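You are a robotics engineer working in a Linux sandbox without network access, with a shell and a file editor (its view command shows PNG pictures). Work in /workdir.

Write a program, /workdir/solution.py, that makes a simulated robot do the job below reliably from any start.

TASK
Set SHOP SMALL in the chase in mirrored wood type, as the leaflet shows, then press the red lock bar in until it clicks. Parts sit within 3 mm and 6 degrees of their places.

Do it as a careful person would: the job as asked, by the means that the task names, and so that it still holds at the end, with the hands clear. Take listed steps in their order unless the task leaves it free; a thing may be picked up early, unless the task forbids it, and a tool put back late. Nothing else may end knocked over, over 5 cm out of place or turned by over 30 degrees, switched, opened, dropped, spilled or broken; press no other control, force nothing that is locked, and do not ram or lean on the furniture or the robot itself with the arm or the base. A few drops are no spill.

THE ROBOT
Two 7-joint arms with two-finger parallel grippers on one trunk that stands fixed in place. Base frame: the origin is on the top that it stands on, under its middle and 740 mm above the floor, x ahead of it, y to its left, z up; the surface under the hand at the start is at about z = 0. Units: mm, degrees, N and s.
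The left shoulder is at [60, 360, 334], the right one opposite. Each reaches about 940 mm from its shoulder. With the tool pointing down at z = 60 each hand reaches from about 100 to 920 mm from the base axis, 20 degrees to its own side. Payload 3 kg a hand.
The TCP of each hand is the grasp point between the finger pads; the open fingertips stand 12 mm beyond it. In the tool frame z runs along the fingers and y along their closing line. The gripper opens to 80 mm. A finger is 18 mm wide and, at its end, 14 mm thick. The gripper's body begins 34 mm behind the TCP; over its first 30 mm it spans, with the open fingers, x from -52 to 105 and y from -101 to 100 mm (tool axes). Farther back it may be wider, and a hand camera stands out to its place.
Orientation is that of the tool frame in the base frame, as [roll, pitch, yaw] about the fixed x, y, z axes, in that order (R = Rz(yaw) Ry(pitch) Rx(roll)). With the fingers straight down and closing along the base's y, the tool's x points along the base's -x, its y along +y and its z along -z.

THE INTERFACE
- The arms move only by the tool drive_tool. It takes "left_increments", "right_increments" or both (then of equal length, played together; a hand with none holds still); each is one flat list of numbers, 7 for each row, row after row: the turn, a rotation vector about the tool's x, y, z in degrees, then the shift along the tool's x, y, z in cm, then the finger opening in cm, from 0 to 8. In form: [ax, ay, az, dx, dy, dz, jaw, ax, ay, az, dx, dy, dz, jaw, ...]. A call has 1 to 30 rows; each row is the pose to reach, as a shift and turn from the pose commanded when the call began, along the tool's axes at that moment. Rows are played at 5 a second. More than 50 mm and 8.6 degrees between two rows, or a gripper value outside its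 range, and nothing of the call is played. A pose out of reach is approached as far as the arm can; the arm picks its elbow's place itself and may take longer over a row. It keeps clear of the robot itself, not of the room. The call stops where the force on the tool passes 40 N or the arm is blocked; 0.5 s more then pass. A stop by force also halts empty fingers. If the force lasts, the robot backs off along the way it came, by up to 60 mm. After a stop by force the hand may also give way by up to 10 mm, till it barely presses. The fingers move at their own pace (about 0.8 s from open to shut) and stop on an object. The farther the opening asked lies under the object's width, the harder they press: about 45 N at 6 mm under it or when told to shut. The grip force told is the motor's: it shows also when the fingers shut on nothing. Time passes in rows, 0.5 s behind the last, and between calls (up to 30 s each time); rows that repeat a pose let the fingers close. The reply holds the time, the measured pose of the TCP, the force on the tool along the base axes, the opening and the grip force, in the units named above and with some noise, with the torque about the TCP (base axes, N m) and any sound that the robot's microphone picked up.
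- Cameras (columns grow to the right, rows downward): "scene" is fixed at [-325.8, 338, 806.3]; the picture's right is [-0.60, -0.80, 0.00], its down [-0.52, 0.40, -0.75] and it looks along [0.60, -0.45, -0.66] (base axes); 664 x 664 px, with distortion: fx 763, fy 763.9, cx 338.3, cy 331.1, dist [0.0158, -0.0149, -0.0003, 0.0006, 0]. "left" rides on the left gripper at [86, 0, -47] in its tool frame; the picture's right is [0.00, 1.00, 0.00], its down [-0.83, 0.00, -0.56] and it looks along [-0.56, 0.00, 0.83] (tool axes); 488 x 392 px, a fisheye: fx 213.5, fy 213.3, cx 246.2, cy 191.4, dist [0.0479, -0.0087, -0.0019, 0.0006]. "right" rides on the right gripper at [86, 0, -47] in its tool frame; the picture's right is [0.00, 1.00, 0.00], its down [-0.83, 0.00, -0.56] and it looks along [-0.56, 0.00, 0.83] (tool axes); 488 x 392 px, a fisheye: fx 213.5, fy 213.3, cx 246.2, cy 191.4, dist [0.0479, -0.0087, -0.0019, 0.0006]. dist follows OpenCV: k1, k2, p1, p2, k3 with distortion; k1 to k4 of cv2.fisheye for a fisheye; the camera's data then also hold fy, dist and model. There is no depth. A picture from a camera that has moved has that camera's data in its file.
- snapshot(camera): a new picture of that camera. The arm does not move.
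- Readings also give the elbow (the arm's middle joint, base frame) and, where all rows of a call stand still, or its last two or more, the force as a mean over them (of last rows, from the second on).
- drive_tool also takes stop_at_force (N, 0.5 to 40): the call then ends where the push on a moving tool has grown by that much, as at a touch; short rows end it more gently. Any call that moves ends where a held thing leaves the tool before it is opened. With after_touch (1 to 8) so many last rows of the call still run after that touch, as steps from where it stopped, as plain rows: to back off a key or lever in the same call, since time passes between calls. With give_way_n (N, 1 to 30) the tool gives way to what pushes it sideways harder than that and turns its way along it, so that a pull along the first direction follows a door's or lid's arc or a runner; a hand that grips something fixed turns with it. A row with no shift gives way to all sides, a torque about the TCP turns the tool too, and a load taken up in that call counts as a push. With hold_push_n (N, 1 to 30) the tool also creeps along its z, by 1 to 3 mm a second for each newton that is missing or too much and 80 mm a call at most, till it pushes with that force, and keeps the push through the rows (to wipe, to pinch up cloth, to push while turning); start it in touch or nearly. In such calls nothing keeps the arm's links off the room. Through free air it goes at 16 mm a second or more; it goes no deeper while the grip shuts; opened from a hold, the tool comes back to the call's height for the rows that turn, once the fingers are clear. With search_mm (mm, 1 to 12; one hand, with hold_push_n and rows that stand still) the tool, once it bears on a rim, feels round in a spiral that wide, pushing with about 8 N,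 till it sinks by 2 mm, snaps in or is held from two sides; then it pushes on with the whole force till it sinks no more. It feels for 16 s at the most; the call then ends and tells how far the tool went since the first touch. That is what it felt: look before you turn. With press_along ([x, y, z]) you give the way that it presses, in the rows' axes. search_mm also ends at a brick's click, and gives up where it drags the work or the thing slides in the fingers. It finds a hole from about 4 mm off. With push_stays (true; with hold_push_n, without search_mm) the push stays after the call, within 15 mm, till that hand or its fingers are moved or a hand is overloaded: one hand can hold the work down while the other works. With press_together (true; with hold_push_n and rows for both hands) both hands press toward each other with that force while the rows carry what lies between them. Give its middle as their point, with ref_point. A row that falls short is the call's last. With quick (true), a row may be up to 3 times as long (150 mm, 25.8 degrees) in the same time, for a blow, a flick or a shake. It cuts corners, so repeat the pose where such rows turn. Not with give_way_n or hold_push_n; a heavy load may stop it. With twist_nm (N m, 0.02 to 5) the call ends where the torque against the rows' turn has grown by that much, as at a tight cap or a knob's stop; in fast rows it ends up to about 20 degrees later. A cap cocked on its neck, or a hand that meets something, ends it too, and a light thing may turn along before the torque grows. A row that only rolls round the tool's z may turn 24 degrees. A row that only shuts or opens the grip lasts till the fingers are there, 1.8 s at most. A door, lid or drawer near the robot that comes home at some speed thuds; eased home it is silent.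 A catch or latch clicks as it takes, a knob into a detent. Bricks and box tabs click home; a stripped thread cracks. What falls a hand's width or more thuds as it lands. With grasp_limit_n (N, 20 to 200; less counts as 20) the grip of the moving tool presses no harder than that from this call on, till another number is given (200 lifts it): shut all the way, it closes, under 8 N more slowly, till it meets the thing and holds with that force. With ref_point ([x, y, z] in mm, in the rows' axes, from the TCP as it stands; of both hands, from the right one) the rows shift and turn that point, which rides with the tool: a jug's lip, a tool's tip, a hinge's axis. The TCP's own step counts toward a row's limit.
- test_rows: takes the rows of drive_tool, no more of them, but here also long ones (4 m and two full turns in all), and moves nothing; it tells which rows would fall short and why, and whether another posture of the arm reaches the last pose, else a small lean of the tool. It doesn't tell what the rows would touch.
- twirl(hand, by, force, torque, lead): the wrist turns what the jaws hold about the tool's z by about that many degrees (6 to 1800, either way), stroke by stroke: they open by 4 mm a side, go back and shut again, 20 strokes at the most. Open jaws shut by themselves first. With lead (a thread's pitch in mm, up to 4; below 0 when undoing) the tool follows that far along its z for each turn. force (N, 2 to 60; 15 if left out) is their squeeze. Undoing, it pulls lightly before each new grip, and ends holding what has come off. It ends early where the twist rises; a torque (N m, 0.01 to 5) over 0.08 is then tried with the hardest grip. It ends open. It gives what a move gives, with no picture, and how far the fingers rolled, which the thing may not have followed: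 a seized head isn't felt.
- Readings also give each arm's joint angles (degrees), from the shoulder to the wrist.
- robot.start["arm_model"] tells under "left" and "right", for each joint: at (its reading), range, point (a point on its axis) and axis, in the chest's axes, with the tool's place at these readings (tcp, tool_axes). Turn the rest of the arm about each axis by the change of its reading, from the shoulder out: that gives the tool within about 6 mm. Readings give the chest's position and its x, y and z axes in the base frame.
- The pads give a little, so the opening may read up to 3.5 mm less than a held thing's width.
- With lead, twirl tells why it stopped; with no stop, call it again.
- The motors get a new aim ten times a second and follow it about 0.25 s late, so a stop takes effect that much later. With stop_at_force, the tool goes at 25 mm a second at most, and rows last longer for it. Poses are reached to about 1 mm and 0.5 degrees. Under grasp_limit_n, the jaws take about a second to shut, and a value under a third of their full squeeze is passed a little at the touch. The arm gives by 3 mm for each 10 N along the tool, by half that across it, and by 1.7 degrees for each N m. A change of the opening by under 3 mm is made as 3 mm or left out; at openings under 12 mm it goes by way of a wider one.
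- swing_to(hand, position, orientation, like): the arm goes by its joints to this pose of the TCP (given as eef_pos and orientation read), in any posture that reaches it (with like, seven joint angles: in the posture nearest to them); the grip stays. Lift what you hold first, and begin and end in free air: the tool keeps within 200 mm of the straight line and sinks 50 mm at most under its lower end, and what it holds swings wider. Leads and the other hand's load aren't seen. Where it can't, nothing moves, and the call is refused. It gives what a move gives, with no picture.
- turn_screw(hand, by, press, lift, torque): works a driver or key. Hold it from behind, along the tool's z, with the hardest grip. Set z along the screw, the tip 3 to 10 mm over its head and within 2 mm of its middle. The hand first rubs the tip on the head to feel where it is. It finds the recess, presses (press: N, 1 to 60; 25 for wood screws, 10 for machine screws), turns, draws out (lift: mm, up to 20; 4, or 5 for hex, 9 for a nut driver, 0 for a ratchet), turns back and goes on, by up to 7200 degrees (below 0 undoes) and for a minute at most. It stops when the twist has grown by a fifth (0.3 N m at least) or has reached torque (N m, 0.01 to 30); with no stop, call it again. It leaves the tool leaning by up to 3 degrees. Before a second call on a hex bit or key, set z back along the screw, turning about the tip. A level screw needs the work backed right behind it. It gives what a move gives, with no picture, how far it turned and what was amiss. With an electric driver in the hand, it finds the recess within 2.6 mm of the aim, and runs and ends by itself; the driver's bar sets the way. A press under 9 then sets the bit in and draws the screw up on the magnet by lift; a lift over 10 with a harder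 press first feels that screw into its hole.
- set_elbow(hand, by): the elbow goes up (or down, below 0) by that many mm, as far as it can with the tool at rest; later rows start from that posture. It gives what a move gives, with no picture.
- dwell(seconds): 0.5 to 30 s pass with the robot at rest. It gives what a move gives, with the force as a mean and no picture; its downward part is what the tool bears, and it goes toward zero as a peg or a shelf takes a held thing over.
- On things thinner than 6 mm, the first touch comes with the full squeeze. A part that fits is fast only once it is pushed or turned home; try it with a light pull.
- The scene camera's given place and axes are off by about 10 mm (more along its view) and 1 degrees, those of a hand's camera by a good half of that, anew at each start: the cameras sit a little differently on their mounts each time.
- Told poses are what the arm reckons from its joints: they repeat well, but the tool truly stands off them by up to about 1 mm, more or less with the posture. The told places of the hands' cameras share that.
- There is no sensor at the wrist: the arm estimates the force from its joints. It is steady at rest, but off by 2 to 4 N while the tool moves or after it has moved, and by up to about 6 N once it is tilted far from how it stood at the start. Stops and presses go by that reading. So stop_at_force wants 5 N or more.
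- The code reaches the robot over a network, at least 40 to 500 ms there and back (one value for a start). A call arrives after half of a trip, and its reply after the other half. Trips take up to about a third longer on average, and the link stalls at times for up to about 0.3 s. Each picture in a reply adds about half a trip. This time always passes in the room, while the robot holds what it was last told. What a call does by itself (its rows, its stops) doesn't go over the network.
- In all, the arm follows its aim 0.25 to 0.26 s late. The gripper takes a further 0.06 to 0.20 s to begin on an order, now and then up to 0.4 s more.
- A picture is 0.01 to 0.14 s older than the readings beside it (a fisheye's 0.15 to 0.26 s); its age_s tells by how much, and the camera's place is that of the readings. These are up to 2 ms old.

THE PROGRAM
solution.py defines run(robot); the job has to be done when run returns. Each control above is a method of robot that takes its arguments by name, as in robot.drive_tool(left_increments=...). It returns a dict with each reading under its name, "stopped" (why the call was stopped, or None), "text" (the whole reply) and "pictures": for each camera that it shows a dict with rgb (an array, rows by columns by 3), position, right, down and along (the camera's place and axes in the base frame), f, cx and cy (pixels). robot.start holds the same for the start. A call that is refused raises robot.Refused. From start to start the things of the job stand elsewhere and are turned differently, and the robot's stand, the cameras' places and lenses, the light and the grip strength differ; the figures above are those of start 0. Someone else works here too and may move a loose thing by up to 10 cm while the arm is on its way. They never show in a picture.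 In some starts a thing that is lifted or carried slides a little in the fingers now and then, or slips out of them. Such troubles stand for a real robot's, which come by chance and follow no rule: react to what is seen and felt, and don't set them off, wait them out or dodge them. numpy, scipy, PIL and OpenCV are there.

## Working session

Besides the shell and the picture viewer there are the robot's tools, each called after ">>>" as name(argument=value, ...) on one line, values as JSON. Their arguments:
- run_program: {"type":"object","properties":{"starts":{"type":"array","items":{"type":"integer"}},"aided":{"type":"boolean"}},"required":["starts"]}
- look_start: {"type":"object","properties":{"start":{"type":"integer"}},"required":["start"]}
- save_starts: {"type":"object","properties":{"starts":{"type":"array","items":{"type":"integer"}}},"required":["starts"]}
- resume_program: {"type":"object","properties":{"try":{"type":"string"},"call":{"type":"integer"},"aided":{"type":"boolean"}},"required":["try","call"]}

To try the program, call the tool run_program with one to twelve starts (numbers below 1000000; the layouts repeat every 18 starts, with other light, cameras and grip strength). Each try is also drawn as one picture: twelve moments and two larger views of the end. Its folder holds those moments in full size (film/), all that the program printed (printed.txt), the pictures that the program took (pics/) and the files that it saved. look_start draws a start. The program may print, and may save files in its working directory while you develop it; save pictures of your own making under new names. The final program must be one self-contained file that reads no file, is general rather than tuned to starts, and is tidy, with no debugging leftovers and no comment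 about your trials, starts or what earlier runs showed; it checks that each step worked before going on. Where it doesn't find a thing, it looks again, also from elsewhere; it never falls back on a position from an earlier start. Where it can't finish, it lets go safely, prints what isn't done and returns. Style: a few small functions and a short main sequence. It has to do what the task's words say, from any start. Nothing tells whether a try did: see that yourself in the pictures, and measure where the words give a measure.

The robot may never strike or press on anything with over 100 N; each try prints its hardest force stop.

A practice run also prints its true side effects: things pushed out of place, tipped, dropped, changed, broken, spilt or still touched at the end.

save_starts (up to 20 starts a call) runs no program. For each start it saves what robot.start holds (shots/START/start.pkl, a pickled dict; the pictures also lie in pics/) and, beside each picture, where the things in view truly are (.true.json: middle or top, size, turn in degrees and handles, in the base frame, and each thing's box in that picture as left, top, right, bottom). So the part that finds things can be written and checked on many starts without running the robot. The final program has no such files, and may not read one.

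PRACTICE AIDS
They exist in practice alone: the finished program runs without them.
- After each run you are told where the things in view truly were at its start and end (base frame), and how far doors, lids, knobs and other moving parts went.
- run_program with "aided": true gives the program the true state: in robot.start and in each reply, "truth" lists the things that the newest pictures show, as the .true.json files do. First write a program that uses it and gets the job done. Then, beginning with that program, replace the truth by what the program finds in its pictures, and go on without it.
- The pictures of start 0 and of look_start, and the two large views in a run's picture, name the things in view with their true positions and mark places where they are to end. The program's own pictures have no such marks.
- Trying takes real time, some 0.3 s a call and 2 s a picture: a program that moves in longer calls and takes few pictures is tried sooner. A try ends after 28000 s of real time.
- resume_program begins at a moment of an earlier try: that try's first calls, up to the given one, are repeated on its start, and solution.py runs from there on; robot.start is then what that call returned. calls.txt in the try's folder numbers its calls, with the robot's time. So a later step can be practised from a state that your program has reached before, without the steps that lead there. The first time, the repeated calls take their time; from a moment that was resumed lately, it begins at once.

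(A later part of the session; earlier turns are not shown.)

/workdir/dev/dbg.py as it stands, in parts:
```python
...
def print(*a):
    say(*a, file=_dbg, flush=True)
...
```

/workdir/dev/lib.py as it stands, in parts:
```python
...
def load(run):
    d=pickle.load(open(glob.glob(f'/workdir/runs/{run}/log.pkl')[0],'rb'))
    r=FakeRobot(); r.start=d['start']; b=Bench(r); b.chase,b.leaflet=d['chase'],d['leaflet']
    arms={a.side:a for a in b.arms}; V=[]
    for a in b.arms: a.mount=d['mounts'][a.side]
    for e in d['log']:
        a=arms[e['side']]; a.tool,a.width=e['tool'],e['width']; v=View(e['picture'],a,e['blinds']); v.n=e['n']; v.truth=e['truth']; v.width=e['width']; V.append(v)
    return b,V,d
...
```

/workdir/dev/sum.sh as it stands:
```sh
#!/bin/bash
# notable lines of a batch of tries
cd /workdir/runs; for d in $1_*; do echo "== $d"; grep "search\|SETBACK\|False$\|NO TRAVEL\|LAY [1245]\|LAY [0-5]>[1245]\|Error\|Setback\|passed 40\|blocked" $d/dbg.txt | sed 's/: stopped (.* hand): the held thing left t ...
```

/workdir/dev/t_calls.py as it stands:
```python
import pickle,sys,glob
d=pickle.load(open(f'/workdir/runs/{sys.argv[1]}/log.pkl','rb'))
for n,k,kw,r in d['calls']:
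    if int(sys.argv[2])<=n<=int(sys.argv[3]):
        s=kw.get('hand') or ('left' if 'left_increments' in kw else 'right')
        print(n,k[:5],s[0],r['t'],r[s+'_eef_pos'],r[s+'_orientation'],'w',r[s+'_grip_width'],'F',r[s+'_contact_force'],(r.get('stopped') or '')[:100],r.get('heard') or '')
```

>>> run_program(starts=[21,29,26,30,31,32,33,34,35,36,37,38], aided=true)

```text
start 21: the program ran to its end; ended at 731 s after 430 calls; force stops 0; side effects: none; picture: runs/033_start21/film.png
truly, at the start (base frame, mm): type letter s middle [514.0, 273.0, 12.0], turned 50.0 degrees; type letter h middle [426.0, 333.0, 12.0], turned -21.0 degrees; type letter o middle [233.0, 119.0, 12.0], turned 73.0 degrees; type letter p middle [398.0, 412.0, 12.0], turned -52.0 degrees; type letter s middle [280.0, 316.0, 12.0], turned -180.0 degrees; type letter m middle [424.0, 228.0, 12.0], turned 159.0 degrees; type letter a middle [197.0, -70.0, 12.0], turned 30.0 degrees; type letter l middle [259.0, 245.0, 12.0], turned -173.0 degrees; type letter l middle [343.0, 157.0, 12.0], turned -178.0 degrees; spacing block middle [478.0, -306.0, 9.0], turned -125.0 degrees; spacing strip middle [395.0, -265.0, 9.0], turned -84.0 degrees; lock bar middle [167.0, -191.0, 10.0], turned -50.0 degrees; type setting leaflet middle [615.0, -8.0, 133.0], turned -89.0 degrees
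truly, at the end (base frame, mm): type letter s middle [416.0, -54.0, 18.0], turned 90.0 degrees; type letter h middle [416.0, -28.0, 18.0], turned -90.0 degrees; type letter o middle [417.0, -1.0, 18.0], turned 90.0 degrees; type letter p middle [417.0, 24.0, 18.0], turned -90.0 degrees; type letter s middle [364.0, -54.0, 18.0], turned 90.0 degrees; type letter m middle [364.0, -24.0, 18.0], turned -90.0 degrees; type letter a middle [364.0, 9.0, 18.0], turned -90.0 degrees; type letter l middle [364.0, 56.0, 18.0], turned -90.0 degrees; type letter l middle [364.0, 36.0, 18.0], turned -90.0 degrees; spacing block middle [417.0, 50.0, 15.0], turned -90.0 degrees; spacing strip middle [390.0, 0.0, 15.0], turned -90.0 degrees; lock bar middle [333.0, 0.0, 24.0], turned -90.0 degrees; type setting leaflet middle [615.0, -8.0, 133.0], turned -89.0 degrees
DONE
cpu 41 searches 0

start 29: the program ran to its end; ended at 1906 s after 923 calls; force stops 0; side effects: sort m1 on the floor; picture: runs/033_start29/film.png
truly, at the start (base frame, mm): type letter s middle [111.0, -208.0, 12.0], turned -126.0 degrees; type letter o middle [312.0, -36.0, 12.0], turned -47.0 degrees; type letter p middle [166.0, 158.0, 12.0], turned 63.0 degrees; type letter s middle [224.0, -21.0, 12.0], turned 30.0 degrees; type letter m middle [24.0, -96.0, 12.0], turned 36.0 degrees; type letter a middle [132.0, 15.0, 12.0], turned -7.0 degrees; type letter l middle [118.0, -73.0, 12.0], turned 142.0 degrees; type letter l middle [20.0, 191.0, 12.0], turned -130.0 degrees; spacing block middle [428.0, -173.0, 9.0], turned 9.0 degrees; spacing strip middle [244.0, -332.0, 9.0], turned -43.0 degrees; lock bar middle [305.0, -471.0, 10.0], turned -126.0 degrees; type setting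 leaflet middle [452.0, 28.0, 133.0], turned -45.0 degrees
truly, at the end (base frame, mm): type letter s middle [283.0, -217.0, 18.0], turned -45.0 degrees; type letter h middle [314.0, -149.0, 18.0], turned -45.0 degrees; type letter o middle [295.0, -130.0, 18.0], turned -45.0 degrees; type letter p middle [278.0, -113.0, 18.0], turned -45.0 degrees; type letter s middle [333.0, -168.0, 18.0], turned -45.0 degrees; type letter a middle [132.0, 15.0, 12.0], turned -7.0 degrees; type letter l middle [118.0, -73.0, 12.0], turned 142.0 degrees; type letter l middle [20.0, 191.0, 12.0], turned -130.0 degrees; spacing block middle [259.0, -95.0, 15.0], turned -45.0 degrees; spacing strip middle [276.0, -148.0, 15.0], turned 135.0 degrees; lock bar middle [305.0, -471.0, 10.0], turned -126.0 degrees
FAILED Setback("the M can't be found")
cpu 281 searches 22

start 26: the program ran to its end; ended at 924 s after 529 calls; force stops 0; side effects: none; picture: runs/033_start26/film.png
truly, at the start (base frame, mm): type letter s middle [205.0, 75.0, 12.0], turned 105.0 degrees; type letter h middle [307.0, 204.0, 12.0], turned 6.0 degrees; type letter o middle [112.0, 207.0, 12.0], turned 156.0 degrees; type letter p middle [466.0, 298.0, 12.0], turned -161.0 degrees; type letter s middle [318.0, 36.0, 12.0], turned 87.0 degrees; type letter m middle [99.0, 77.0, 12.0], turned 32.0 degrees; type letter a middle [168.0, -60.0, 12.0], turned -125.0 degrees; type letter l middle [445.0, -48.0, 12.0], turned 150.0 degrees; type letter l middle [417.0, 212.0, 12.0], turned -84.0 degrees; spacing block middle [467.0, -225.0, 9.0], turned 110.0 degrees; spacing strip middle [197.0, -436.0, 9.0], turned 110.0 degrees; lock bar middle [270.0, -266.0, 10.0], turned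 -121.0 degrees; type setting leaflet middle [582.0, 37.0, 133.0], turned -90.0 degrees
truly, at the end (base frame, mm): type letter s middle [314.0, -154.0, 18.0], turned 90.0 degrees; type letter h middle [367.0, -128.0, 18.0], turned -90.0 degrees; type letter o middle [367.0, -101.0, 18.0], turned 90.0 degrees; type letter p middle [367.0, -76.0, 18.0], turned -90.0 degrees; type letter s middle [367.0, -154.0, 18.0], turned 90.0 degrees; type letter m middle [314.0, -124.0, 18.0], turned -90.0 degrees; type letter a middle [314.0, -91.0, 18.0], turned -90.0 degrees; type letter l middle [314.0, -64.0, 18.0], turned -90.0 degrees; type letter l middle [314.0, -44.0, 18.0], turned -90.0 degrees; spacing block middle [366.0, -50.0, 15.0], turned 90.0 degrees; spacing strip middle [340.0, -100.0, 15.0], turned 90.0 degrees; lock bar middle [283.0, -100.0, 24.0], turned -90.0 degrees; type setting leaflet middle [582.0, 37.0, 133.0], turned -90.0 degrees
DONE
cpu 96 searches 1

start 30: the program ran to its end; ended at 762 s after 420 calls; force stops 0; side effects: none; picture: runs/033_start30/film.png
truly, at the start (base frame, mm): type letter s middle [313.0, 362.0, 12.0], turned 98.0 degrees; type letter h middle [180.0, 179.0, 12.0], turned 90.0 degrees; type letter o middle [319.0, 271.0, 12.0], turned -144.0 degrees; type letter p middle [464.0, 336.0, 12.0], turned 162.0 degrees; type letter s middle [503.0, -43.0, 12.0], turned -176.0 degrees; type letter m middle [412.0, 434.0, 12.0], turned 172.0 degrees; type letter a middle [256.0, 149.0, 12.0], turned -63.0 degrees; type letter l middle [172.0, 269.0, 12.0], turned -174.0 degrees; type letter l middle [250.0, -41.0, 12.0], turned 176.0 degrees; spacing block middle [241.0, -354.0, 9.0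], turned -92.0 degrees; spacing strip middle [433.0, -340.0, 9.0], turned -128.0 degrees; lock bar middle [218.0, -208.0, 10.0], turned 60.0 degrees; type setting leaflet middle [637.0, 12.0, 133.0], turned -87.0 degrees
truly, at the end (base frame, mm): type letter s middle [364.0, -54.0, 18.0], turned 90.0 degrees; type letter h middle [416.0, -28.0, 18.0], turned 90.0 degrees; type letter o middle [417.0, -1.0, 18.0], turned -90.0 degrees; type letter p middle [417.0, 24.0, 18.0], turned -90.0 degrees; type letter s middle [416.0, -54.0, 18.0], turned 90.0 degrees; type letter m middle [364.0, -24.0, 18.0], turned -90.0 degrees; type letter a middle [365.0, 9.0, 18.0], turned -90.0 degrees; type letter l middle [365.0, 55.0, 18.0], turned -90.0 degrees; type letter l middle [365.0, 35.0, 18.0], turned -90.0 degrees; spacing block middle [417.0, 50.0, 15.0], turned -90.0 degrees; spacing strip middle [390.0, 0.0, 15.0], turned -90.0 degrees; lock bar middle [333.0, 0.0, 24.0], turned -90.0 degrees; type setting leaflet middle [637.0, 12.0, 133.0], turned -87.0 degrees
DONE
cpu 46 searches 0

start 31: the program ran to its end; ended at 799 s after 419 calls; force stops 0; side effects: none; picture: runs/033_start31/film.png
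truly, at the start (base frame, mm): type letter s middle [353.0, 89.0, 12.0], turned 123.0 degrees; type letter h middle [341.0, 207.0, 12.0], turned -8.0 degrees; type letter o middle [447.0, -70.0, 12.0], turned -75.0 degrees; type letter p middle [279.0, 60.0, 12.0], turned -118.0 degrees; type letter s middle [507.0, 324.0, 12.0], turned -79.0 degrees; type letter l middle [465.0, 151.0, 12.0], turned -14.0 degrees; type letter l middle [270.0, 152.0, 12.0], turned 50.0 degrees; spacing block middle [281.0, -285.0, 9.0], turned 117.0 degrees; spacing strip middle [407.0, -355.0, 9.0], turned 166.0 degrees; lock bar middle [229.0, -348.0, 10.0], turned 5.0 degrees; type setting leaflet middle [589.0, -100.0, 133.0], turned -90.0 degrees
truly, at the end (base frame, mm): type letter s middle [367.0, -154.0, 18.0], turned 90.0 degrees; type letter h middle [367.0, -128.0, 18.0], turned -90.0 degrees; type letter o middle [367.0, -101.0, 18.0], turned -90.0 degrees; type letter p middle [367.0, -76.0, 18.0], turned -90.0 degrees; type letter s middle [315.0, -154.0, 18.0], turned -90.0 degrees; type letter m middle [314.0, -124.0, 18.0], turned -90.0 degrees; type letter a middle [314.0, -91.0, 18.0], turned -90.0 degrees; type letter l middle [314.0, -45.0, 18.0], turned -90.0 degrees; type letter l middle [314.0, -65.0, 18.0], turned -90.0 degrees; spacing block middle [366.0, -50.0, 15.0], turned 90.0 degrees; spacing strip middle [340.0, -101.0, 15.0], turned 90.0 degrees; lock bar middle [283.0, -100.0, 24.0], turned -90.0 degrees; type setting leaflet middle [589.0, -100.0, 133.0], turned -90.0 degrees
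DONE
cpu 45 searches 0

start 32: the program ran to its end; ended at 864 s after 487 calls; force stops 0; side effects: none; picture: runs/033_start32/film.png
truly, at the start (base frame, mm): type letter s middle [316.0, 242.0, 12.0], turned -97.0 degrees; type letter h middle [209.0, -15.0, 12.0], turned 10.0 degrees; type letter p middle [341.0, 134.0, 12.0], turned -172.0 degrees; type letter s middle [269.0, 357.0, 12.0], turned -157.0 degrees; type letter m middle [411.0, 174.0, 12.0], turned 135.0 degrees; type letter a middle [411.0, 89.0, 12.0], turned 16.0 degrees; type letter l middle [397.0, 354.0, 12.0], turned -22.0 degrees; spacing block middle [411.0, -197.0, 9.0], turned 121.0 degrees; lock bar middle [233.0, -305.0, 10.0], turned 10.0 degrees; type setting leaflet middle [595.0, -27.0, 133.0], turned -90.0 degrees
truly, at the end (base frame, mm): type letter s middle [366.0, -104.0, 18.0], turned -90.0 degrees; type letter h middle [366.0, -78.0, 18.0], turned -90.0 degrees; type letter o middle [366.0, -51.0, 18.0], turned -90.0 degrees; type letter p middle [366.0, -26.0, 18.0], turned -90.0 degrees; type letter s middle [314.0, -104.0, 18.0], turned 90.0 degrees; type letter m middle [314.0, -74.0, 18.0], turned -90.0 degrees; type letter a middle [314.0, -41.0, 18.0], turned -90.0 degrees; type letter l middle [314.0, -14.0, 18.0], turned -90.0 degrees; type letter l middle [314.0, 6.0, 18.0], turned -90.0 degrees; spacing block middle [366.0, 0.0, 15.0], turned 90.0 degrees; spacing strip middle [340.0, -50.0, 15.0], turned -90.0 degrees; lock bar middle [283.0, -50.0, 24.0], turned -90.0 degrees; type setting leaflet middle [595.0, -27.0, 133.0], turned -90.0 degrees
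DONE
cpu 76 searches 2

start 33: the program ran to its end; ended at 1073 s after 576 calls; force stops 0; side effects: none; picture: runs/033_start33/film.png
truly, at the start (base frame, mm): type letter h middle [313.0, 45.0, 12.0], turned 9.0 degrees; type letter o middle [181.0, 104.0, 12.0], turned -44.0 degrees; type letter p middle [395.0, -315.0, 12.0], turned 163.0 degrees; type letter m middle [175.0, -139.0, 12.0], turned -178.0 degrees; type letter a middle [177.0, -248.0, 12.0], turned -75.0 degrees; type letter l middle [153.0, -50.0, 12.0], turned 39.0 degrees; type letter l middle [216.0, -17.0, 12.0], turned 119.0 degrees; spacing block middle [239.0, -278.0, 9.0], turned 23.0 degrees; spacing strip middle [374.0, -392.0, 9.0], turned 168.0 degrees; lock bar middle [151.0, -482.0, 10.0], turned 8.0 degrees; type setting leaflet middle [583.0, -168.0, 133.0], turned -91.0 degrees
truly, at the end (base frame, mm): type letter s middle [367.0, -204.0, 18.0], turned -90.0 degrees; type letter h middle [367.0, -178.0, 18.0], turned -90.0 degrees; type letter o middle [367.0, -151.0, 18.0], turned -90.0 degrees; type letter p middle [367.0, -126.0, 18.0], turned -90.0 degrees; type letter s middle [314.0, -204.0, 18.0], turned 90.0 degrees; type letter m middle [314.0, -174.0, 18.0], turned -90.0 degrees; type letter a middle [314.0, -141.0, 18.0], turned -90.0 degrees; type letter l middle [314.0, -115.0, 18.0], turned -90.0 degrees; type letter l middle [314.0, -95.0, 18.0], turned -90.0 degrees; spacing block middle [367.0, -100.0, 15.0], turned -90.0 degrees; spacing strip middle [340.0, -150.0, 15.0], turned -90.0 degrees; lock bar middle [283.0, -150.0, 24.0], turned 90.0 degrees; type setting leaflet middle [583.0, -168.0, 133.0], turned -91.0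 degrees
DONE
cpu 100 searches 3

start 34: the program ran to its end; ended at 818 s after 437 calls; force stops 0; side effects: none; picture: runs/033_start34/film.png
truly, at the start (base frame, mm): type letter s middle [240.0, 272.0, 12.0], turned 129.0 degrees; type letter h middle [389.0, 517.0, 12.0], turned -167.0 degrees; type letter o middle [325.0, 425.0, 12.0], turned -132.0 degrees; type letter p middle [251.0, -117.0, 12.0], turned 143.0 degrees; type letter s middle [433.0, 258.0, 12.0], turned -96.0 degrees; type letter m middle [464.0, -38.0, 12.0], turned 69.0 degrees; type letter a middle [490.0, 425.0, 12.0], turned 151.0 degrees; type letter l middle [257.0, 154.0, 12.0], turned -81.0 degrees; spacing block middle [432.0, -209.0, 9.0], turned -167.0 degrees; spacing strip middle [325.0, -65.0, 9.0], turned -7.0 degrees; lock bar middle [219.0, -205.0, 10.0], turned 4.0 degrees; type setting leaflet middle [653.0, 105.0, 133.0], turned -89.0 degrees
truly, at the end (base frame, mm): type letter s middle [365.0, 46.0, 18.0], turned -90.0 degrees; type letter h middle [417.0, 72.0, 18.0], turned 90.0 degrees; type letter o middle [417.0, 99.0, 18.0], turned -90.0 degrees; type letter p middle [417.0, 124.0, 18.0], turned -90.0 degrees; type letter s middle [417.0, 46.0, 18.0], turned -90.0 degrees; type letter m middle [364.0, 76.0, 18.0], turned -90.0 degrees; type letter a middle [364.0, 109.0, 18.0], turned -90.0 degrees; type letter l middle [364.0, 156.0, 18.0], turned -90.0 degrees; type letter l middle [364.0, 136.0, 18.0], turned -90.0 degrees; spacing block middle [416.0, 150.0, 15.0], turned -90.0 degrees; spacing strip middle [390.0, 100.0, 15.0], turned 90.0 degrees; lock bar middle [333.0, 100.0, 24.0], turned 90.0 degrees; type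 setting leaflet middle [653.0, 105.0, 133.0], turned -89.0 degrees
DONE
cpu 58 searches 1

start 35: the program ran to its end; ended at 908 s after 481 calls; force stops 0; side effects: none; picture: runs/033_start35/film.png
truly, at the start (base frame, mm): type letter s middle [426.0, -185.0, 12.0], turned 8.0 degrees; type letter h middle [126.0, 53.0, 12.0], turned 69.0 degrees; type letter o middle [71.0, 85.0, 12.0], turned 1.0 degrees; type letter p middle [506.0, 314.0, 12.0], turned -57.0 degrees; type letter s middle [199.0, 15.0, 12.0], turned -167.0 degrees; type letter m middle [520.0, 248.0, 12.0], turned 124.0 degrees; type letter a middle [371.0, 185.0, 12.0], turned 120.0 degrees; type letter l middle [309.0, 332.0, 12.0], turned -54.0 degrees; type letter l middle [198.0, -120.0, 12.0], turned 20.0 degrees; spacing block middle [407.0, -344.0, 9.0], turned 79.0 degrees; spacing strip middle [282.0, -316.0, 9.0], turned -173.0 degrees; lock bar middle [114.0, -58.0, 10.0], turned -84.0 degrees; type setting leaflet middle [595.0, -13.0, 133.0], turned -89.0 degrees
truly, at the end (base frame, mm): type letter s middle [314.0, -104.0, 18.0], turned -90.0 degrees; type letter h middle [367.0, -78.0, 18.0], turned -90.0 degrees; type letter o middle [366.0, -51.0, 18.0], turned -90.0 degrees; type letter p middle [367.0, -26.0, 18.0], turned -90.0 degrees; type letter s middle [367.0, -104.0, 18.0], turned -90.0 degrees; type letter m middle [314.0, -74.0, 18.0], turned -90.0 degrees; type letter a middle [315.0, -41.0, 18.0], turned -90.0 degrees; type letter l middle [314.0, 6.0, 18.0], turned -90.0 degrees; type letter l middle [314.0, -14.0, 18.0], turned -90.0 degrees; spacing block middle [367.0, 0.0, 15.0], turned 90.0 degrees; spacing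 strip middle [340.0, -50.0, 15.0], turned -90.0 degrees; lock bar middle [283.0, -50.0, 24.0], turned -90.0 degrees; type setting leaflet middle [595.0, -13.0, 133.0], turned -89.0 degrees
DONE
cpu 75 searches 1

start 36: the program ran to its end; ended at 748 s after 448 calls; force stops 1, the hardest at 40 N; side effects: none; picture: runs/033_start36/film.png
truly, at the start (base frame, mm): type letter s middle [154.0, 72.0, 12.0], turned -139.0 degrees; type letter h middle [566.0, 221.0, 12.0], turned -111.0 degrees; type letter o middle [283.0, 16.0, 12.0], turned -52.0 degrees; type letter p middle [397.0, 154.0, 12.0], turned -87.0 degrees; type letter s middle [404.0, 13.0, 12.0], turned 56.0 degrees; type letter m middle [562.0, 155.0, 12.0], turned 139.0 degrees; type letter a middle [236.0, -219.0, 12.0], turned -84.0 degrees; type letter l middle [136.0, 157.0, 12.0], turned 152.0 degrees; type letter l middle [320.0, 227.0, 12.0], turned -82.0 degrees; spacing block middle [300.0, -401.0, 9.0], turned -155.0 degrees; spacing strip middle [256.0, -299.0, 9.0], turned -171.0 degrees; lock bar middle [577.0, -453.0, 10.0], turned 119.0 degrees; type setting leaflet middle [605.0, -124.0, 133.0], turned -81.0 degrees
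truly, at the end (base frame, mm): type letter s middle [364.0, -204.0, 18.0], turned 90.0 degrees; type letter h middle [417.0, -178.0, 18.0], turned -90.0 degrees; type letter o middle [417.0, -151.0, 18.0], turned -90.0 degrees; type letter p middle [417.0, -126.0, 18.0], turned -90.0 degrees; type letter s middle [417.0, -204.0, 18.0], turned 90.0 degrees; type letter m middle [364.0, -174.0, 18.0], turned -90.0 degrees; type letter a middle [365.0, -140.0, 18.0], turned -90.0 degrees; type letter l middle [365.0, -94.0, 18.0], turned -90.0 degrees; type letter l middle [365.0, -114.0, 18.0], turned -90.0 degrees; spacing block middle [417.0, -100.0, 15.0], turned 90.0 degrees; spacing strip middle [391.0, -151.0, 15.0], turned -90.0 degrees; lock bar middle [333.0, -150.0, 24.0], turned -90.0 degrees; type setting leaflet middle [605.0, -124.0, 133.0], turned -81.0 degrees
DONE
cpu 54 searches 1

start 37: the program ran to its end; ended at 1154 s after 594 calls; force stops 0; side effects: none; picture: runs/033_start37/film.png
truly, at the start (base frame, mm): type letter s middle [246.0, 0.0, 12.0], turned -5.0 degrees; type letter h middle [303.0, 168.0, 12.0], turned -132.0 degrees; type letter o middle [373.0, 242.0, 12.0], turned 105.0 degrees; type letter p middle [460.0, 165.0, 12.0], turned 60.0 degrees; type letter s middle [596.0, 150.0, 12.0], turned -56.0 degrees; type letter m middle [456.0, 33.0, 12.0], turned -105.0 degrees; type letter a middle [230.0, 126.0, 12.0], turned -9.0 degrees; type letter l middle [393.0, 117.0, 12.0], turned 95.0 degrees; type letter l middle [336.0, 66.0, 12.0], turned 145.0 degrees; spacing block middle [236.0, -285.0, 9.0], turned 15.0 degrees; spacing strip middle [285.0, -476.0, 9.0], turned -98.0 degrees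; lock bar middle [181.0, -154.0, 10.0], turned 46.0 degrees; type setting leaflet middle [633.0, -114.0, 133.0], turned -86.0 degrees
truly, at the end (base frame, mm): type letter s middle [417.0, -154.0, 18.0], turned -90.0 degrees; type letter h middle [417.0, -128.0, 18.0], turned -90.0 degrees; type letter o middle [417.0, -101.0, 18.0], turned 90.0 degrees; type letter p middle [417.0, -76.0, 18.0], turned -90.0 degrees; type letter s middle [364.0, -154.0, 18.0], turned -90.0 degrees; type letter m middle [364.0, -124.0, 18.0], turned -90.0 degrees; type letter a middle [365.0, -90.0, 18.0], turned -90.0 degrees; type letter l middle [364.0, -44.0, 18.0], turned -90.0 degrees; type letter l middle [364.0, -64.0, 18.0], turned -90.0 degrees; spacing block middle [417.0, -50.0, 15.0], turned -90.0 degrees; spacing strip middle [391.0, -100.0, 15.0], turned -90.0 degrees; lock bar middle [333.0, -100.0, 24.0], turned -90.0 degrees; type setting leaflet middle [633.0, -114.0, 133.0], turned -86.0 degrees
DONE
cpu 122 searches 6

start 38: the program ran to its end; ended at 696 s after 425 calls; force stops 0; side effects: none; picture: runs/033_start38/film.png
truly, at the start (base frame, mm): type letter s middle [489.0, 232.0, 12.0], turned -3.0 degrees; type letter h middle [161.0, 194.0, 12.0], turned 102.0 degrees; type letter o middle [213.0, 325.0, 12.0], turned 37.0 degrees; type letter p middle [233.0, 30.0, 12.0], turned 144.0 degrees; type letter s middle [427.0, 234.0, 12.0], turned 167.0 degrees; type letter m middle [468.0, 137.0, 12.0], turned -161.0 degrees; type letter a middle [509.0, 11.0, 12.0], turned 171.0 degrees; type letter l middle [416.0, 59.0, 12.0], turned 177.0 degrees; type letter l middle [225.0, 109.0, 12.0], turned -141.0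 degrees; spacing block middle [478.0, -252.0, 9.0], turned -154.0 degrees; spacing strip middle [201.0, -300.0, 9.0], turned 11.0 degrees; lock bar middle [185.0, -166.0, 10.0], turned -14.0 degrees; type setting leaflet middle [650.0, -51.0, 133.0], turned -91.0 degrees
truly, at the end (base frame, mm): type letter s middle [364.0, -154.0, 18.0], turned -90.0 degrees; type letter h middle [416.0, -128.0, 18.0], turned -90.0 degrees; type letter o middle [416.0, -101.0, 18.0], turned -90.0 degrees; type letter p middle [416.0, -76.0, 18.0], turned -90.0 degrees; type letter s middle [416.0, -154.0, 18.0], turned 90.0 degrees; type letter m middle [364.0, -124.0, 18.0], turned -90.0 degrees; type letter a middle [364.0, -91.0, 18.0], turned -90.0 degrees; type letter l middle [364.0, -64.0, 18.0], turned -90.0 degrees; type letter l middle [365.0, -44.0, 18.0], turned -90.0 degrees; spacing block middle [417.0, -50.0, 15.0], turned -90.0 degrees; spacing strip middle [390.0, -100.0, 15.0], turned 90.0 degrees; lock bar middle [333.0, -100.0, 24.0], turned 90.0 degrees; type setting leaflet middle [650.0, -51.0, 133.0], turned -91.0 degrees
DONE
cpu 42 searches 0
```

```bash
cd /workdir/dev; ./sum.sh 033 | cut -c1-190; grep -h "^pressed" ../runs/033*/dbg.txt; grep -n "take M" -A8 ../runs/033_start29/dbg.txt | cut -c1-200 | head -40
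```

```text
== 033_start21
== 033_start26
#230 search strip [ 195.2 -436.4    9. ] 4 v 32 strip(166.2,-501.1,9.0 y-72.1 r300 s0.89) rest 0 true [([167.0, -501.0, 9.0], 108.0, 0)]
== 033_start29
SETBACK the right hand fell short 156
#185 search H [ -95.1 -184.5  100.1] 3 v 24 H(-78.8,-185.3,11.5 y-6.9 r300 s1.00) rest 0 true [([-79.0, -186.0, 12.0], 173.0, 0)]
SETBACK the right hand fell short 198
#224 search H [ -86.2 -185.4  100.1] 2 v 28 H(-80.4,-185.6,11.5 y-7.1 r300 s0.98) rest 0 true [([-79.0, -186.0, 12.0], 173.0, 0)]
SETBACK the left arm didn't arrive DROP 480
#499 search M [141.5 145.7 349.5] 4 v 59 None true []
#513 search M [141.5 145.7 349.5] 4 v 63 None true []
#610 search M [100 105] 4 v 86 None true []
#625 search M [310 105] 4 v 90 None true []
#628 search M [100 315] 0 v 94 None true []
#654 search M [310 315] 4 v 94 None true []
#671 search M [ 100 -105] 4 v 98 None true []
#685 search M [ 310 -105] 4 v 102 None true []
#701 search M [520 105] 4 v 106 None true []
#726 search M [100 525] 3 v 110 None true []
#743 search M [520 315] 4 v 113 None true []
#760 search M [310 525] 4 v 117 None true []
#791 search M [ 520 -105] 4 v 121 None true []
#796 search M [ 100 -315] 0 v 125 None true []
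#811 search M [ 310 -315] 4 v 125 None true []
#826 search M [520 525] 4 v 129 None true []
#847 search M [ 520 -315] 4 v 133 None true []
#871 search M [ 100 -525] 3 v 137 None true []
#889 search M [ 310 -525] 4 v 140 None true []
#904 search M [ 520 -525] 4 v 144 None true []
    raise Setback(f"the {name} can't be found")
<run_path>.Setback: the M can't be found
== 033_start30
== 033_start31
== 033_start32
SETBACK the right arm didn't arrive DROP 183
#197 search strip [257.5  -1.3 100.6] 4 v 27 strip(176.9,-17.7,12.1 y12.5 r0 s0.84) rest 0 true [([177.0, -17.0, 12.0], -168.0, 3)]
set block [ 0.8 -0.3 -1.1] 0.40 False
#233 search block [367.  -1.  15.] 4 v 34 block(366.4,0.1,17.2 y90.6 r0 s0.74) rest 0 true [([366.0, 0.0, 15.0], 91.0, 0)]
set strip [-0.1  1.2 -0.5] 0.17 False
== 033_start33
SETBACK the left arm didn't arrive DROP 327
#344 search L [242.  -52.7 100.8] 4 v 46 L(208.1,-44.9,10.0 y174.1 r0 s0.90) rest 1 true [([153.0, -50.0, 12.0], 39.0, 0), ([209.0, -45.0, 10.0], -11.0, 90)]
#347 take L(208.1,-44.9,10.0 y174.1 r0 s0.90) left 4.7 lean 0 0 0 LAY 1>1 [369.2 218.1  10. ] w42
#373 search L [361.1 210.   10. ] 4 v 52 L(361.3,211.2,10.0 y-135.0 r0 s0.91) rest 1 true [([362.0, 211.0, 10.0], 40.0, 90)]
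#417 take L(361.3,211.2,10.0 y-135.0 r0 s0.91) right 2.7 lean 22 0 0 LAY 1>0 [213.5  33.6   3.7] w42
SETBACK the right arm didn't arrive DROP 493
#508 search bar [362.3  90.8  99.3] 4 v 69 bar(396.0,112.0,10.0 y129.4 r0 s0.88) rest 3 true [([396.0, 112.0, 10.0], -50.0, 90)]
== 033_start34
SETBACK the left arm didn't arrive DROP 364
#379 search bar [ 345.  -168.5  119.2] 4 v 52 bar(353.3,-162.9,10.0 y45.6 r0 s0.85) rest 3 true [([354.0, -163.0, 10.0], 46.0, 90)]
== 033_start35
SETBACK the left arm didn't arrive DROP 393
#410 search bar [ 259.3 -165.    99.9] 4 v 56 bar(232.3,-193.2,10.0 y143.6 r0 s0.88) rest 3 true [([233.0, -193.0, 10.0], 144.0, 90)]
== 033_start36
#84 search H [565.9 220.5  11.5] 4 v 14 H(480.7,233.6,11.5 y-111.5 r300 s0.99) rest 0 true [([481.0, 233.0, 12.0], -112.0, 0)]
== 033_start37
SETBACK the P slipped out 122
#137 search P [460.4 164.5 100. ] 4 v 20 P(459.6,163.7,11.5 y60.7 r300 s0.98) rest 0 true [([459.0, 164.0, 12.0], 60.0, 0)]
SETBACK the S slipped out 247
#275 search S [609.3 160.4 100.2] 4 v 37 S(595.9,150.8,11.5 y-55.8 r300 s0.98) rest 0 true [([596.0, 150.0, 12.0], -56.0, 0)]
SETBACK the right arm didn't arrive DROP 397
#412 search L [389.4  62.6  99.8] 4 v 58 L(389.6,73.1,11.5 y135.0 r300 s0.99) rest 0 true [([389.0, 73.0, 12.0], 135.0, 0), ([346.0, -65.0, 18.0], -90.0, 0)]
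SETBACK the left arm didn't arrive DROP 466
#483 search bar [ 211.2 -143.2   99.9] 4 v 68 bar(196.0,-141.5,10.0 y53.2 r0 s0.85) rest 3 true [([196.0, -142.0, 9.0], 53.0, 100)]
SETBACK the bar slipped out 491
#508 search bar [ 206.3 -149.6  100.8] 4 v 73 bar(203.6,-145.2,10.0 y52.0 r0 s0.88) rest 3 true [([203.0, -146.0, 10.0], 52.0, 90)]
SETBACK the left arm didn't arrive DROP 516
#533 search bar [334.5 -28.1  99.8] 4 v 78 bar(288.9,-58.9,21.4 y60.6 r0 s0.90) rest 3 true [([289.0, -59.0, 22.0], 61.0, 76)]
== 033_start38
pressed 13 0.6930219898919674 [-3.7, -4.6, 12.4] True
pressed 10 0.8218988167507746 [-0.5, -1.0, 3.5] True
pressed 15 0.6898142804040432 [-4.2, -6.5, 14.6] True
pressed 8 0.7436428285511596 [0.0, -0.1, 9.0] True
pressed 13 0.5203520917477462 [-2.5, -2.0, 11.8] True
pressed 15 0.9012275717897751 [-5.3, 8.8, 19.4] True
pressed 15 -0.12517007198862729 [-2.7, 2.7, 19.8] True
pressed 12 0.6686886791334672 [-2.8, -2.2, 13.3] True
pressed 9 0.6573467292978279 [-2.0, -1.7, 6.0] True
pressed 14 0.6805618560494935 [-4.5, -3.1, 14.4] True
pressed 12 0.8682134648318041 [-4.5, -3.2, 12.8] True
65:#469 take M(24.0,-95.4,11.6 y35.5 r247 s0.93) left 2.8 lean 23 -15 0 LAY 0>0 [ 352.9 -325.1    0. ] w35
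66-   #480 t=1014 swing_to stopped (left hand): the held thing left the tool; the commanded pose is now the measured  thud
67-SETBACK the left arm didn't arrive: stopped (left hand): the held thing left the tool; the commanded pose is now the measured one 480
68-   #481 t=1015 drive_tool  thud
69-#499 search M [141.5 145.7 349.5] 4 views from 59 None true []
70-#513 search M [141.5 145.7 349.5] 4 views from 63 None true []
71-   #607 REFUSED swing_to it found no way there; nothing moved
72-#610 search M [100 105] 4 views from 86 None true []
73-#625 search M [310 105] 4 views from 90 None true []
```

```bash
cd /workdir/dev; cat > t_high.py <<'E'
import pickle,glob,sys,numpy as np
for f in sorted(glob.glob(f'/workdir/runs/{sys.argv[1]}/log.pkl')):
    d=pickle.load(open(f,'rb')); out=[]; cur=[]; jaw={'left':80,'right':80}
    for n,k,kw,r in d['calls']:
        s=kw.get('hand') or ('left' if 'left_increments' in kw else 'right')
        if k=='drive_tool': jaw[s]=kw[s+'_increments'][-1]
        if k=='swing_to' and jaw[s]==0: cur.append((n,*r[s+'_eef_pos'],r['t']))
        elif cur:
            A=np.array(cur); out.append((int(A[:,3].max()),int(A[0,0]),len(A))); cur=[]
    print(f.split('/')[-2],len(out),'carries; high:',[o for o in out if o[0]>110])
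E
python t_high.py '0[23][039]_*' | grep -v ^02[03]; python t_calls.py 033_start29 466 482 | cut -c1-130;  python t_calls.py 033_start29 140 160 | cut -c1-130; sed -n 1,30p ../runs/033_start29/dbg.txt | cut -c1-500
```

```text
029_start0 16 carries; high: [(123, 73, 4), (117, 370, 5), (150, 388, 5)]
029_start1 15 carries; high: [(190, 393, 4)]
029_start10 16 carries; high: [(117, 405, 4)]
029_start11 25 carries; high: [(350, 132, 13), (120, 194, 1), (117, 236, 6), (120, 257, 1), (414, 464, 13)]
029_start12 16 carries; high: [(120, 368, 5)]
029_start13 23 carries; high: [(120, 132, 1), (120, 199, 1), (120, 255, 1), (150, 452, 5)]
029_start14 23 carries; high: [(120, 357, 1), (120, 384, 1), (148, 405, 5), (166, 488, 3)]
029_start15 17 carries; high: [(126, 570, 8)]
029_start2 20 carries; high: [(120, 145, 1), (119, 191, 1), (195, 417, 4)]
029_start3 18 carries; high: [(123, 91, 3), (123, 141, 3), (120, 381, 1), (116, 415, 4)]
029_start7 21 carries; high: [(120, 58, 1), (119, 181, 1), (116, 523, 4)]
029_start9 18 carries; high: [(117, 281, 5), (175, 415, 3)]
030_start18 16 carries; high: [(122, 75, 4), (117, 372, 5), (124, 389, 3)]
030_start19 16 carries; high: [(337, 246, 5), (190, 403, 4)]
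030_start20 17 carries; high: [(120, 367, 1), (126, 390, 4)]
030_start21 5 carries; high: [(123, 91, 3), (123, 141, 4)]
030_start22 15 carries; high: [(121, 369, 4)]
030_start23 17 carries; high: [(119, 141, 2), (118, 365, 4)]
030_start24 18 carries; high: [(164, 470, 3)]
030_start25 16 carries; high: [(116, 379, 4)]
030_start26 53 carries; high: [(119, 82, 2), (120, 443, 1), (119, 491, 2), (225, 804, 5), (124, 1025, 1), (119, 1029, 3), (147, 1052, 5)]
030_start27 18 carries; high: [(118, 281, 6), (176, 418, 4)]
030_start28 23 carries; high: [(120, 227, 1), (120, 408, 1), (115, 589, 4)]
033_start21 15 carries; high: [(123, 140, 3), (165, 379, 3)]
033_start26 21 carries; high: [(195, 483, 4)]
033_start29 20 carries; high: [(362, 149, 7), (180, 159, 4), (197, 194, 4), (168, 201, 4), (350, 233, 13), (119, 325, 5), (350, 474, 7), (515, 482, 3), (412, 518, 2)]
033_start30 16 carries; high: [(120, 368, 4)]
033_start31 16 carries; high: [(159, 375, 5)]
033_start32 18 carries; high: [(119, 186, 1), (116, 435, 4)]
033_start33 23 carries; high: [(119, 330, 2), (123, 488, 6), (120, 496, 2), (194, 516, 4)]
033_start34 17 carries; high: [(120, 364, 1), (120, 366, 2), (188, 388, 3)]
033_start35 20 carries; high: [(118, 250, 5), (120, 396, 2), (169, 431, 3)]
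033_start36 16 carries; high: [(122, 92, 4), (119, 388, 5), (124, 406, 4)]
033_start37 25 carries; high: [(120, 125, 2), (340, 240, 5), (341, 250, 5), (120, 284, 5), (120, 400, 2), (120, 469, 2), (119, 494, 2), (120, 519, 1), (116, 541, 4)]
033_start38 16 carries; high: [(152, 378, 4)]
466 swing l 984.9 [26.2, -98.5, 85.5] [179.6, 22.6, -69.2] w 80.0 F [-1.8, -2.6, -1.0]  
467 swing l 985.9 [26.2, -98.4, 60.6] [179.6, 22.6, -69.0] w 80.0 F [-0.2, -1.1, 0.0]  
468 drive l 987.1 [26.2, -98.4, 60.8] [179.6, 22.6, -69.0] w 80.0 F [-0.1, -1.0, 0.0]  
470 drive l 994.0 [27.1, -98.4, 50.0] [-179.9, 22.4, -69.3] w 54.1 F [-1.5, -1.4, 0.6]  
471 drive l 997.2 [26.0, -99.0, 20.3] [179.6, 22.6, -69.5] w 54.1 F [-2.2, -1.5, -0.3]  
472 drive l 999.3 [26.1, -99.1, 20.2] [179.6, 22.6, -69.5] w 34.5 F [-2.0, -1.4, 0.1]  
473 drive l 1000.9 [25.2, -97.7, 60.3] [180.0, 22.7, -69.7] w 34.5 F [-0.8, -1.0, 0.8]  
474 swing l 1004.6 [78.6, -69.1, 172.5] [-179.5, 18.5, -70.4] w 34.5 F [-0.1, -1.5, -0.9]  
475 swing l 1006.2 [119.7, -8.8, 259.5] [-179.1, 14.9, -70.3] w 34.5 F [-0.5, 0.4, -0.9]  
476 swing l 1007.7 [143.5, 66.9, 315.6] [-178.7, 11.1, -69.8] w 34.5 F [-1.6, -2.2, 1.2]  
477 swing l 1009.1 [107.8, 98.7, 338.9] [-178.7, 5.6, -69.3] w 34.5 F [-0.5, -0.3, 0.6]  
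478 swing l 1010.5 [80.1, 131.8, 349.7] [-180.0, 0.0, -69.2] w 34.5 F [0.1, -1.6, 0.4]  
479 swing l 1012.2 [122.2, 139.0, 350.1] [-179.9, 0.0, -23.5] w 34.5 F [0.7, -2.1, 0.5]  
480 swing l 1013.8 [141.5, 145.7, 349.5] [180.0, 0.2, -1.6] w 0.0 F [-0.3, 0.4, 1.0] stopped (left hand): the held thing left the 
481 drive l 1015.3 [141.5, 145.7, 349.5] [180.0, 0.2, -1.9] w 0.0 F [-0.1, 1.0, 1.0]  thud
482 swing l 1017.5 [289.0, 222.1, 413.0] [-179.8, 0.2, 58.8] w 0.0 F [-1.3, -2.0, 0.5]  
140 swing r 294.4 [-104.3, -201.2, 350.0] [-179.9, -0.3, -34.9] w 80.0 F [1.4, 0.7, -0.3]  
141 swing r 296.3 [-118.1, -148.6, 215.9] [-172.3, -16.7, -26.9] w 80.0 F [-0.2, 0.5, -0.4]  
142 swing r 298.3 [-97.4, -184.9, 60.0] [-179.8, -30.0, -7.2] w 80.0 F [0.4, 0.1, -0.7]  
143 drive r 299.4 [-97.4, -184.6, 60.2] [-179.9, -29.9, -7.2] w 80.0 F [0.4, 0.3, -0.7]  
145 drive r 304.7 [-95.7, -184.6, 49.3] [-179.9, -29.9, -6.7] w 54.1 F [0.4, 0.3, -0.5]  
146 drive r 307.8 [-96.1, -183.5, 19.9] [179.7, -30.5, -6.5] w 54.1 F [0.8, 0.2, -0.4]  
147 drive r 309.8 [-96.1, -183.6, 20.0] [179.7, -30.5, -6.5] w 41.2 F [0.7, 0.2, -0.3]  
148 drive r 311.4 [-95.0, -183.7, 59.5] [-179.7, -30.2, -6.8] w 41.2 F [-0.1, -0.3, -1.7]  
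149 swing r 317.8 [-107.1, -144.8, 149.7] [-176.0, -31.9, -8.6] w 41.2 F [1.1, -0.2, 0.0]  
150 swing r 319.2 [-106.6, -146.2, 248.2] [-175.8, -32.1, -9.3] w 41.2 F [0.5, 0.8, -0.6]  
151 swing r 320.6 [-94.6, -184.0, 339.2] [-179.7, -30.3, -7.0] w 41.2 F [0.1, 0.4, 0.2]  
152 swing r 322.1 [5.2, -151.6, 362.2] [-172.9, -28.0, -24.3] w 41.2 F [0.0, 1.1, -1.7]  
153 swing r 323.7 [90.6, -137.8, 336.4] [-172.1, -25.9, -36.3] w 41.2 F [-0.2, 1.7, -0.1]  
154 swing r 325.3 [139.0, -132.7, 269.4] [-174.7, -26.0, -42.6] w 41.2 F [-0.4, 0.8, -1.3]  
155 swing r 326.9 [140.1, -139.3, 181.5] [-178.0, -27.7, -44.3] w 41.2 F [-0.6, -0.2, -1.5]  
156 drive r 330.4 [99.7, -163.6, 105.0] [178.7, -29.2, -42.1] w 41.2 F [0.7, 0.3, -1.6]  
157 drive r 331.9 [99.8, -163.6, 105.1] [178.7, -29.2, -42.1] w 41.2 F [0.7, 0.3, -1.5]  
158 drive r 333.5 [99.7, -163.2, 144.8] [178.6, -29.2, -42.1] w 41.2 F [-0.6, 0.6, -1.5]  
159 swing r 335.3 [20.0, -161.3, 169.0] [-176.4, -30.3, -37.2] w 41.2 F [0.0, 0.2, -0.2]  
160 swing r 336.7 [-62.9, -199.9, 180.4] [-172.3, -30.8, -30.5] w 41.2 F [0.5, 1.0, -1.1]  
11 block(428.3,-172.9,9.0 y8.8 r267 s0.89); S(111.2,-207.0,11.5 y53.6 r315 s0.96); L(72.7,679.7,11.5 y-117.6 r1660 s0.48); O(312.3,-35.5,11.5 y132.2 r262 s0.97); bar(307.6,-472.6,9.6 y-124.8 r586 s0.75); M(23.9,-98.3,11.5 y37.0 r1065 s0.87); L(116.5,-73.8,11.5 y142.9 r345 s1.00); S(224.7,-20.2,11.5 y30.3 r328 s0.98); A(131.8,18.4,11.5 y-6.2 r642 s0.81); P(162.5,158.0,11.5 y64.8 r1082 s0.98); strip(245.6,-332.7,9.0 y137.4 r546 s1.00)
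#57 take S(224.4,-21.0,11.5 y29.7 r214 s0.88) left -0.1 lean 0 0 0 LAY 0>0 [ 437.9 -282.9    0. ] w24
held S [ 1.3  0.2  2.7 -0.   0.   0.1] 0.41
#74 take S(111.0,-207.8,11.5 y53.2 r253 s0.85) left 1.0 lean 15 0 0 LAY 0>0 [ 374.1 -346.4    0. ] w42
held S [ 0.9 -0.  -0.1 -0.1 -0.1  0.4] 0.39
#89 take S(438.7,-283.8,11.5 y44.7 r205 s0.90) left -1.7 lean 0 0 0 SET w42
held S [ 0.1 -0.  -0.6 -0.  -0.3  0.1] 0.80
    [-6 -2  3] -> [-5.8 -2.1  3.2] [0.2, -1.4, 2.0]
    [ 3 -2  3] -> [ 0.  -2.1  2.2] [-0.3, -0.4, 1.8]
    [ 0. -2. -2.] -> [-0.2 -2.3  0.7] [-2.4, 0.7, 6.6]
set S [-0.6 -0.1  0.4] 0.87 True
#144 take H(-79.0,-185.9,11.5 y173.4 r134 s1.00) right 3.4 lean 30 0 0 LAY 0>0 [ 416.8 -261.6    0. ] w42
   #155 REFUSED swing_to it found no way there; nothing moved
SETBACK the right hand fell short 156
#185 search H [ -95.1 -184.5  100.1] 3 views from 24 H(-78.8,-185.3,11.5 y-6.9 r300 s1.00) rest 0 true [([-79.0, -186.0, 12.0], 173.0, 0)]
#189 take H(-77.7,-186.3,11.5 y-6.5 r314 s0.90) right 4.4 lean 30 0 0 LAY 0>0 [ 416.8 -261.6    0. ] w42
   #197 REFUSED swing_to it found no way there; nothing moved
SETBACK the right hand fell short 198
#224 search H [ -86.2 -185.4  100.1] 2 views from 28 H(-80.4,-185.6,11.5 y-7.1 r300 s0.98) rest 0 true [([-79.0, -186.0, 12.0], 173.0, 0)]
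#228 take H(-79.1,-185.7,11.5 y173.7 r139 s1.00) right 4.2 lean 45 0 0 LAY 0>0 [ 416.8 -261.6    0. ] w42
held H [ 0.   0.2 -0.6  0.   0.2  0.2] 0.63
#258 take H(417.0,-262.0,11.5 y-0.5 r204 s0.90) left -1.8 lean 0 0 0 SET w42
held H [ 0.5 -0.1 -0.4 -0.1  0.3  0.2] 0.72
    [-6 -2  3] -> [-6.3 -1.8  3.8] [-0.3, -1.2, 1.7]
    [ 3 -2  3] -> [-0.2 -2.3  2.1] [-2.1, -1.5, 1.5]
    [-0.2 -2.  -2. ] -> [-0.2 -1.8  0.9] [0.1, -0.4, 3.2]
set H [ 0.  -0.2 -0.4] 0.82 True
#278 take O(312.0,-35.6,11.5 y132.5 r173 s0.98) left -0.4 lean 0 0 0 LAY 0>0 [ 395.5 -282.8    0. ] w26
held O [-0.1 -0.   1.9 -0.  -0.2  0.2] 0.49
#293 take O(395.2,-282.4,11.5 y89.8 r181 s0.96) left -1.8 lean 0 0 0 SET w42
```

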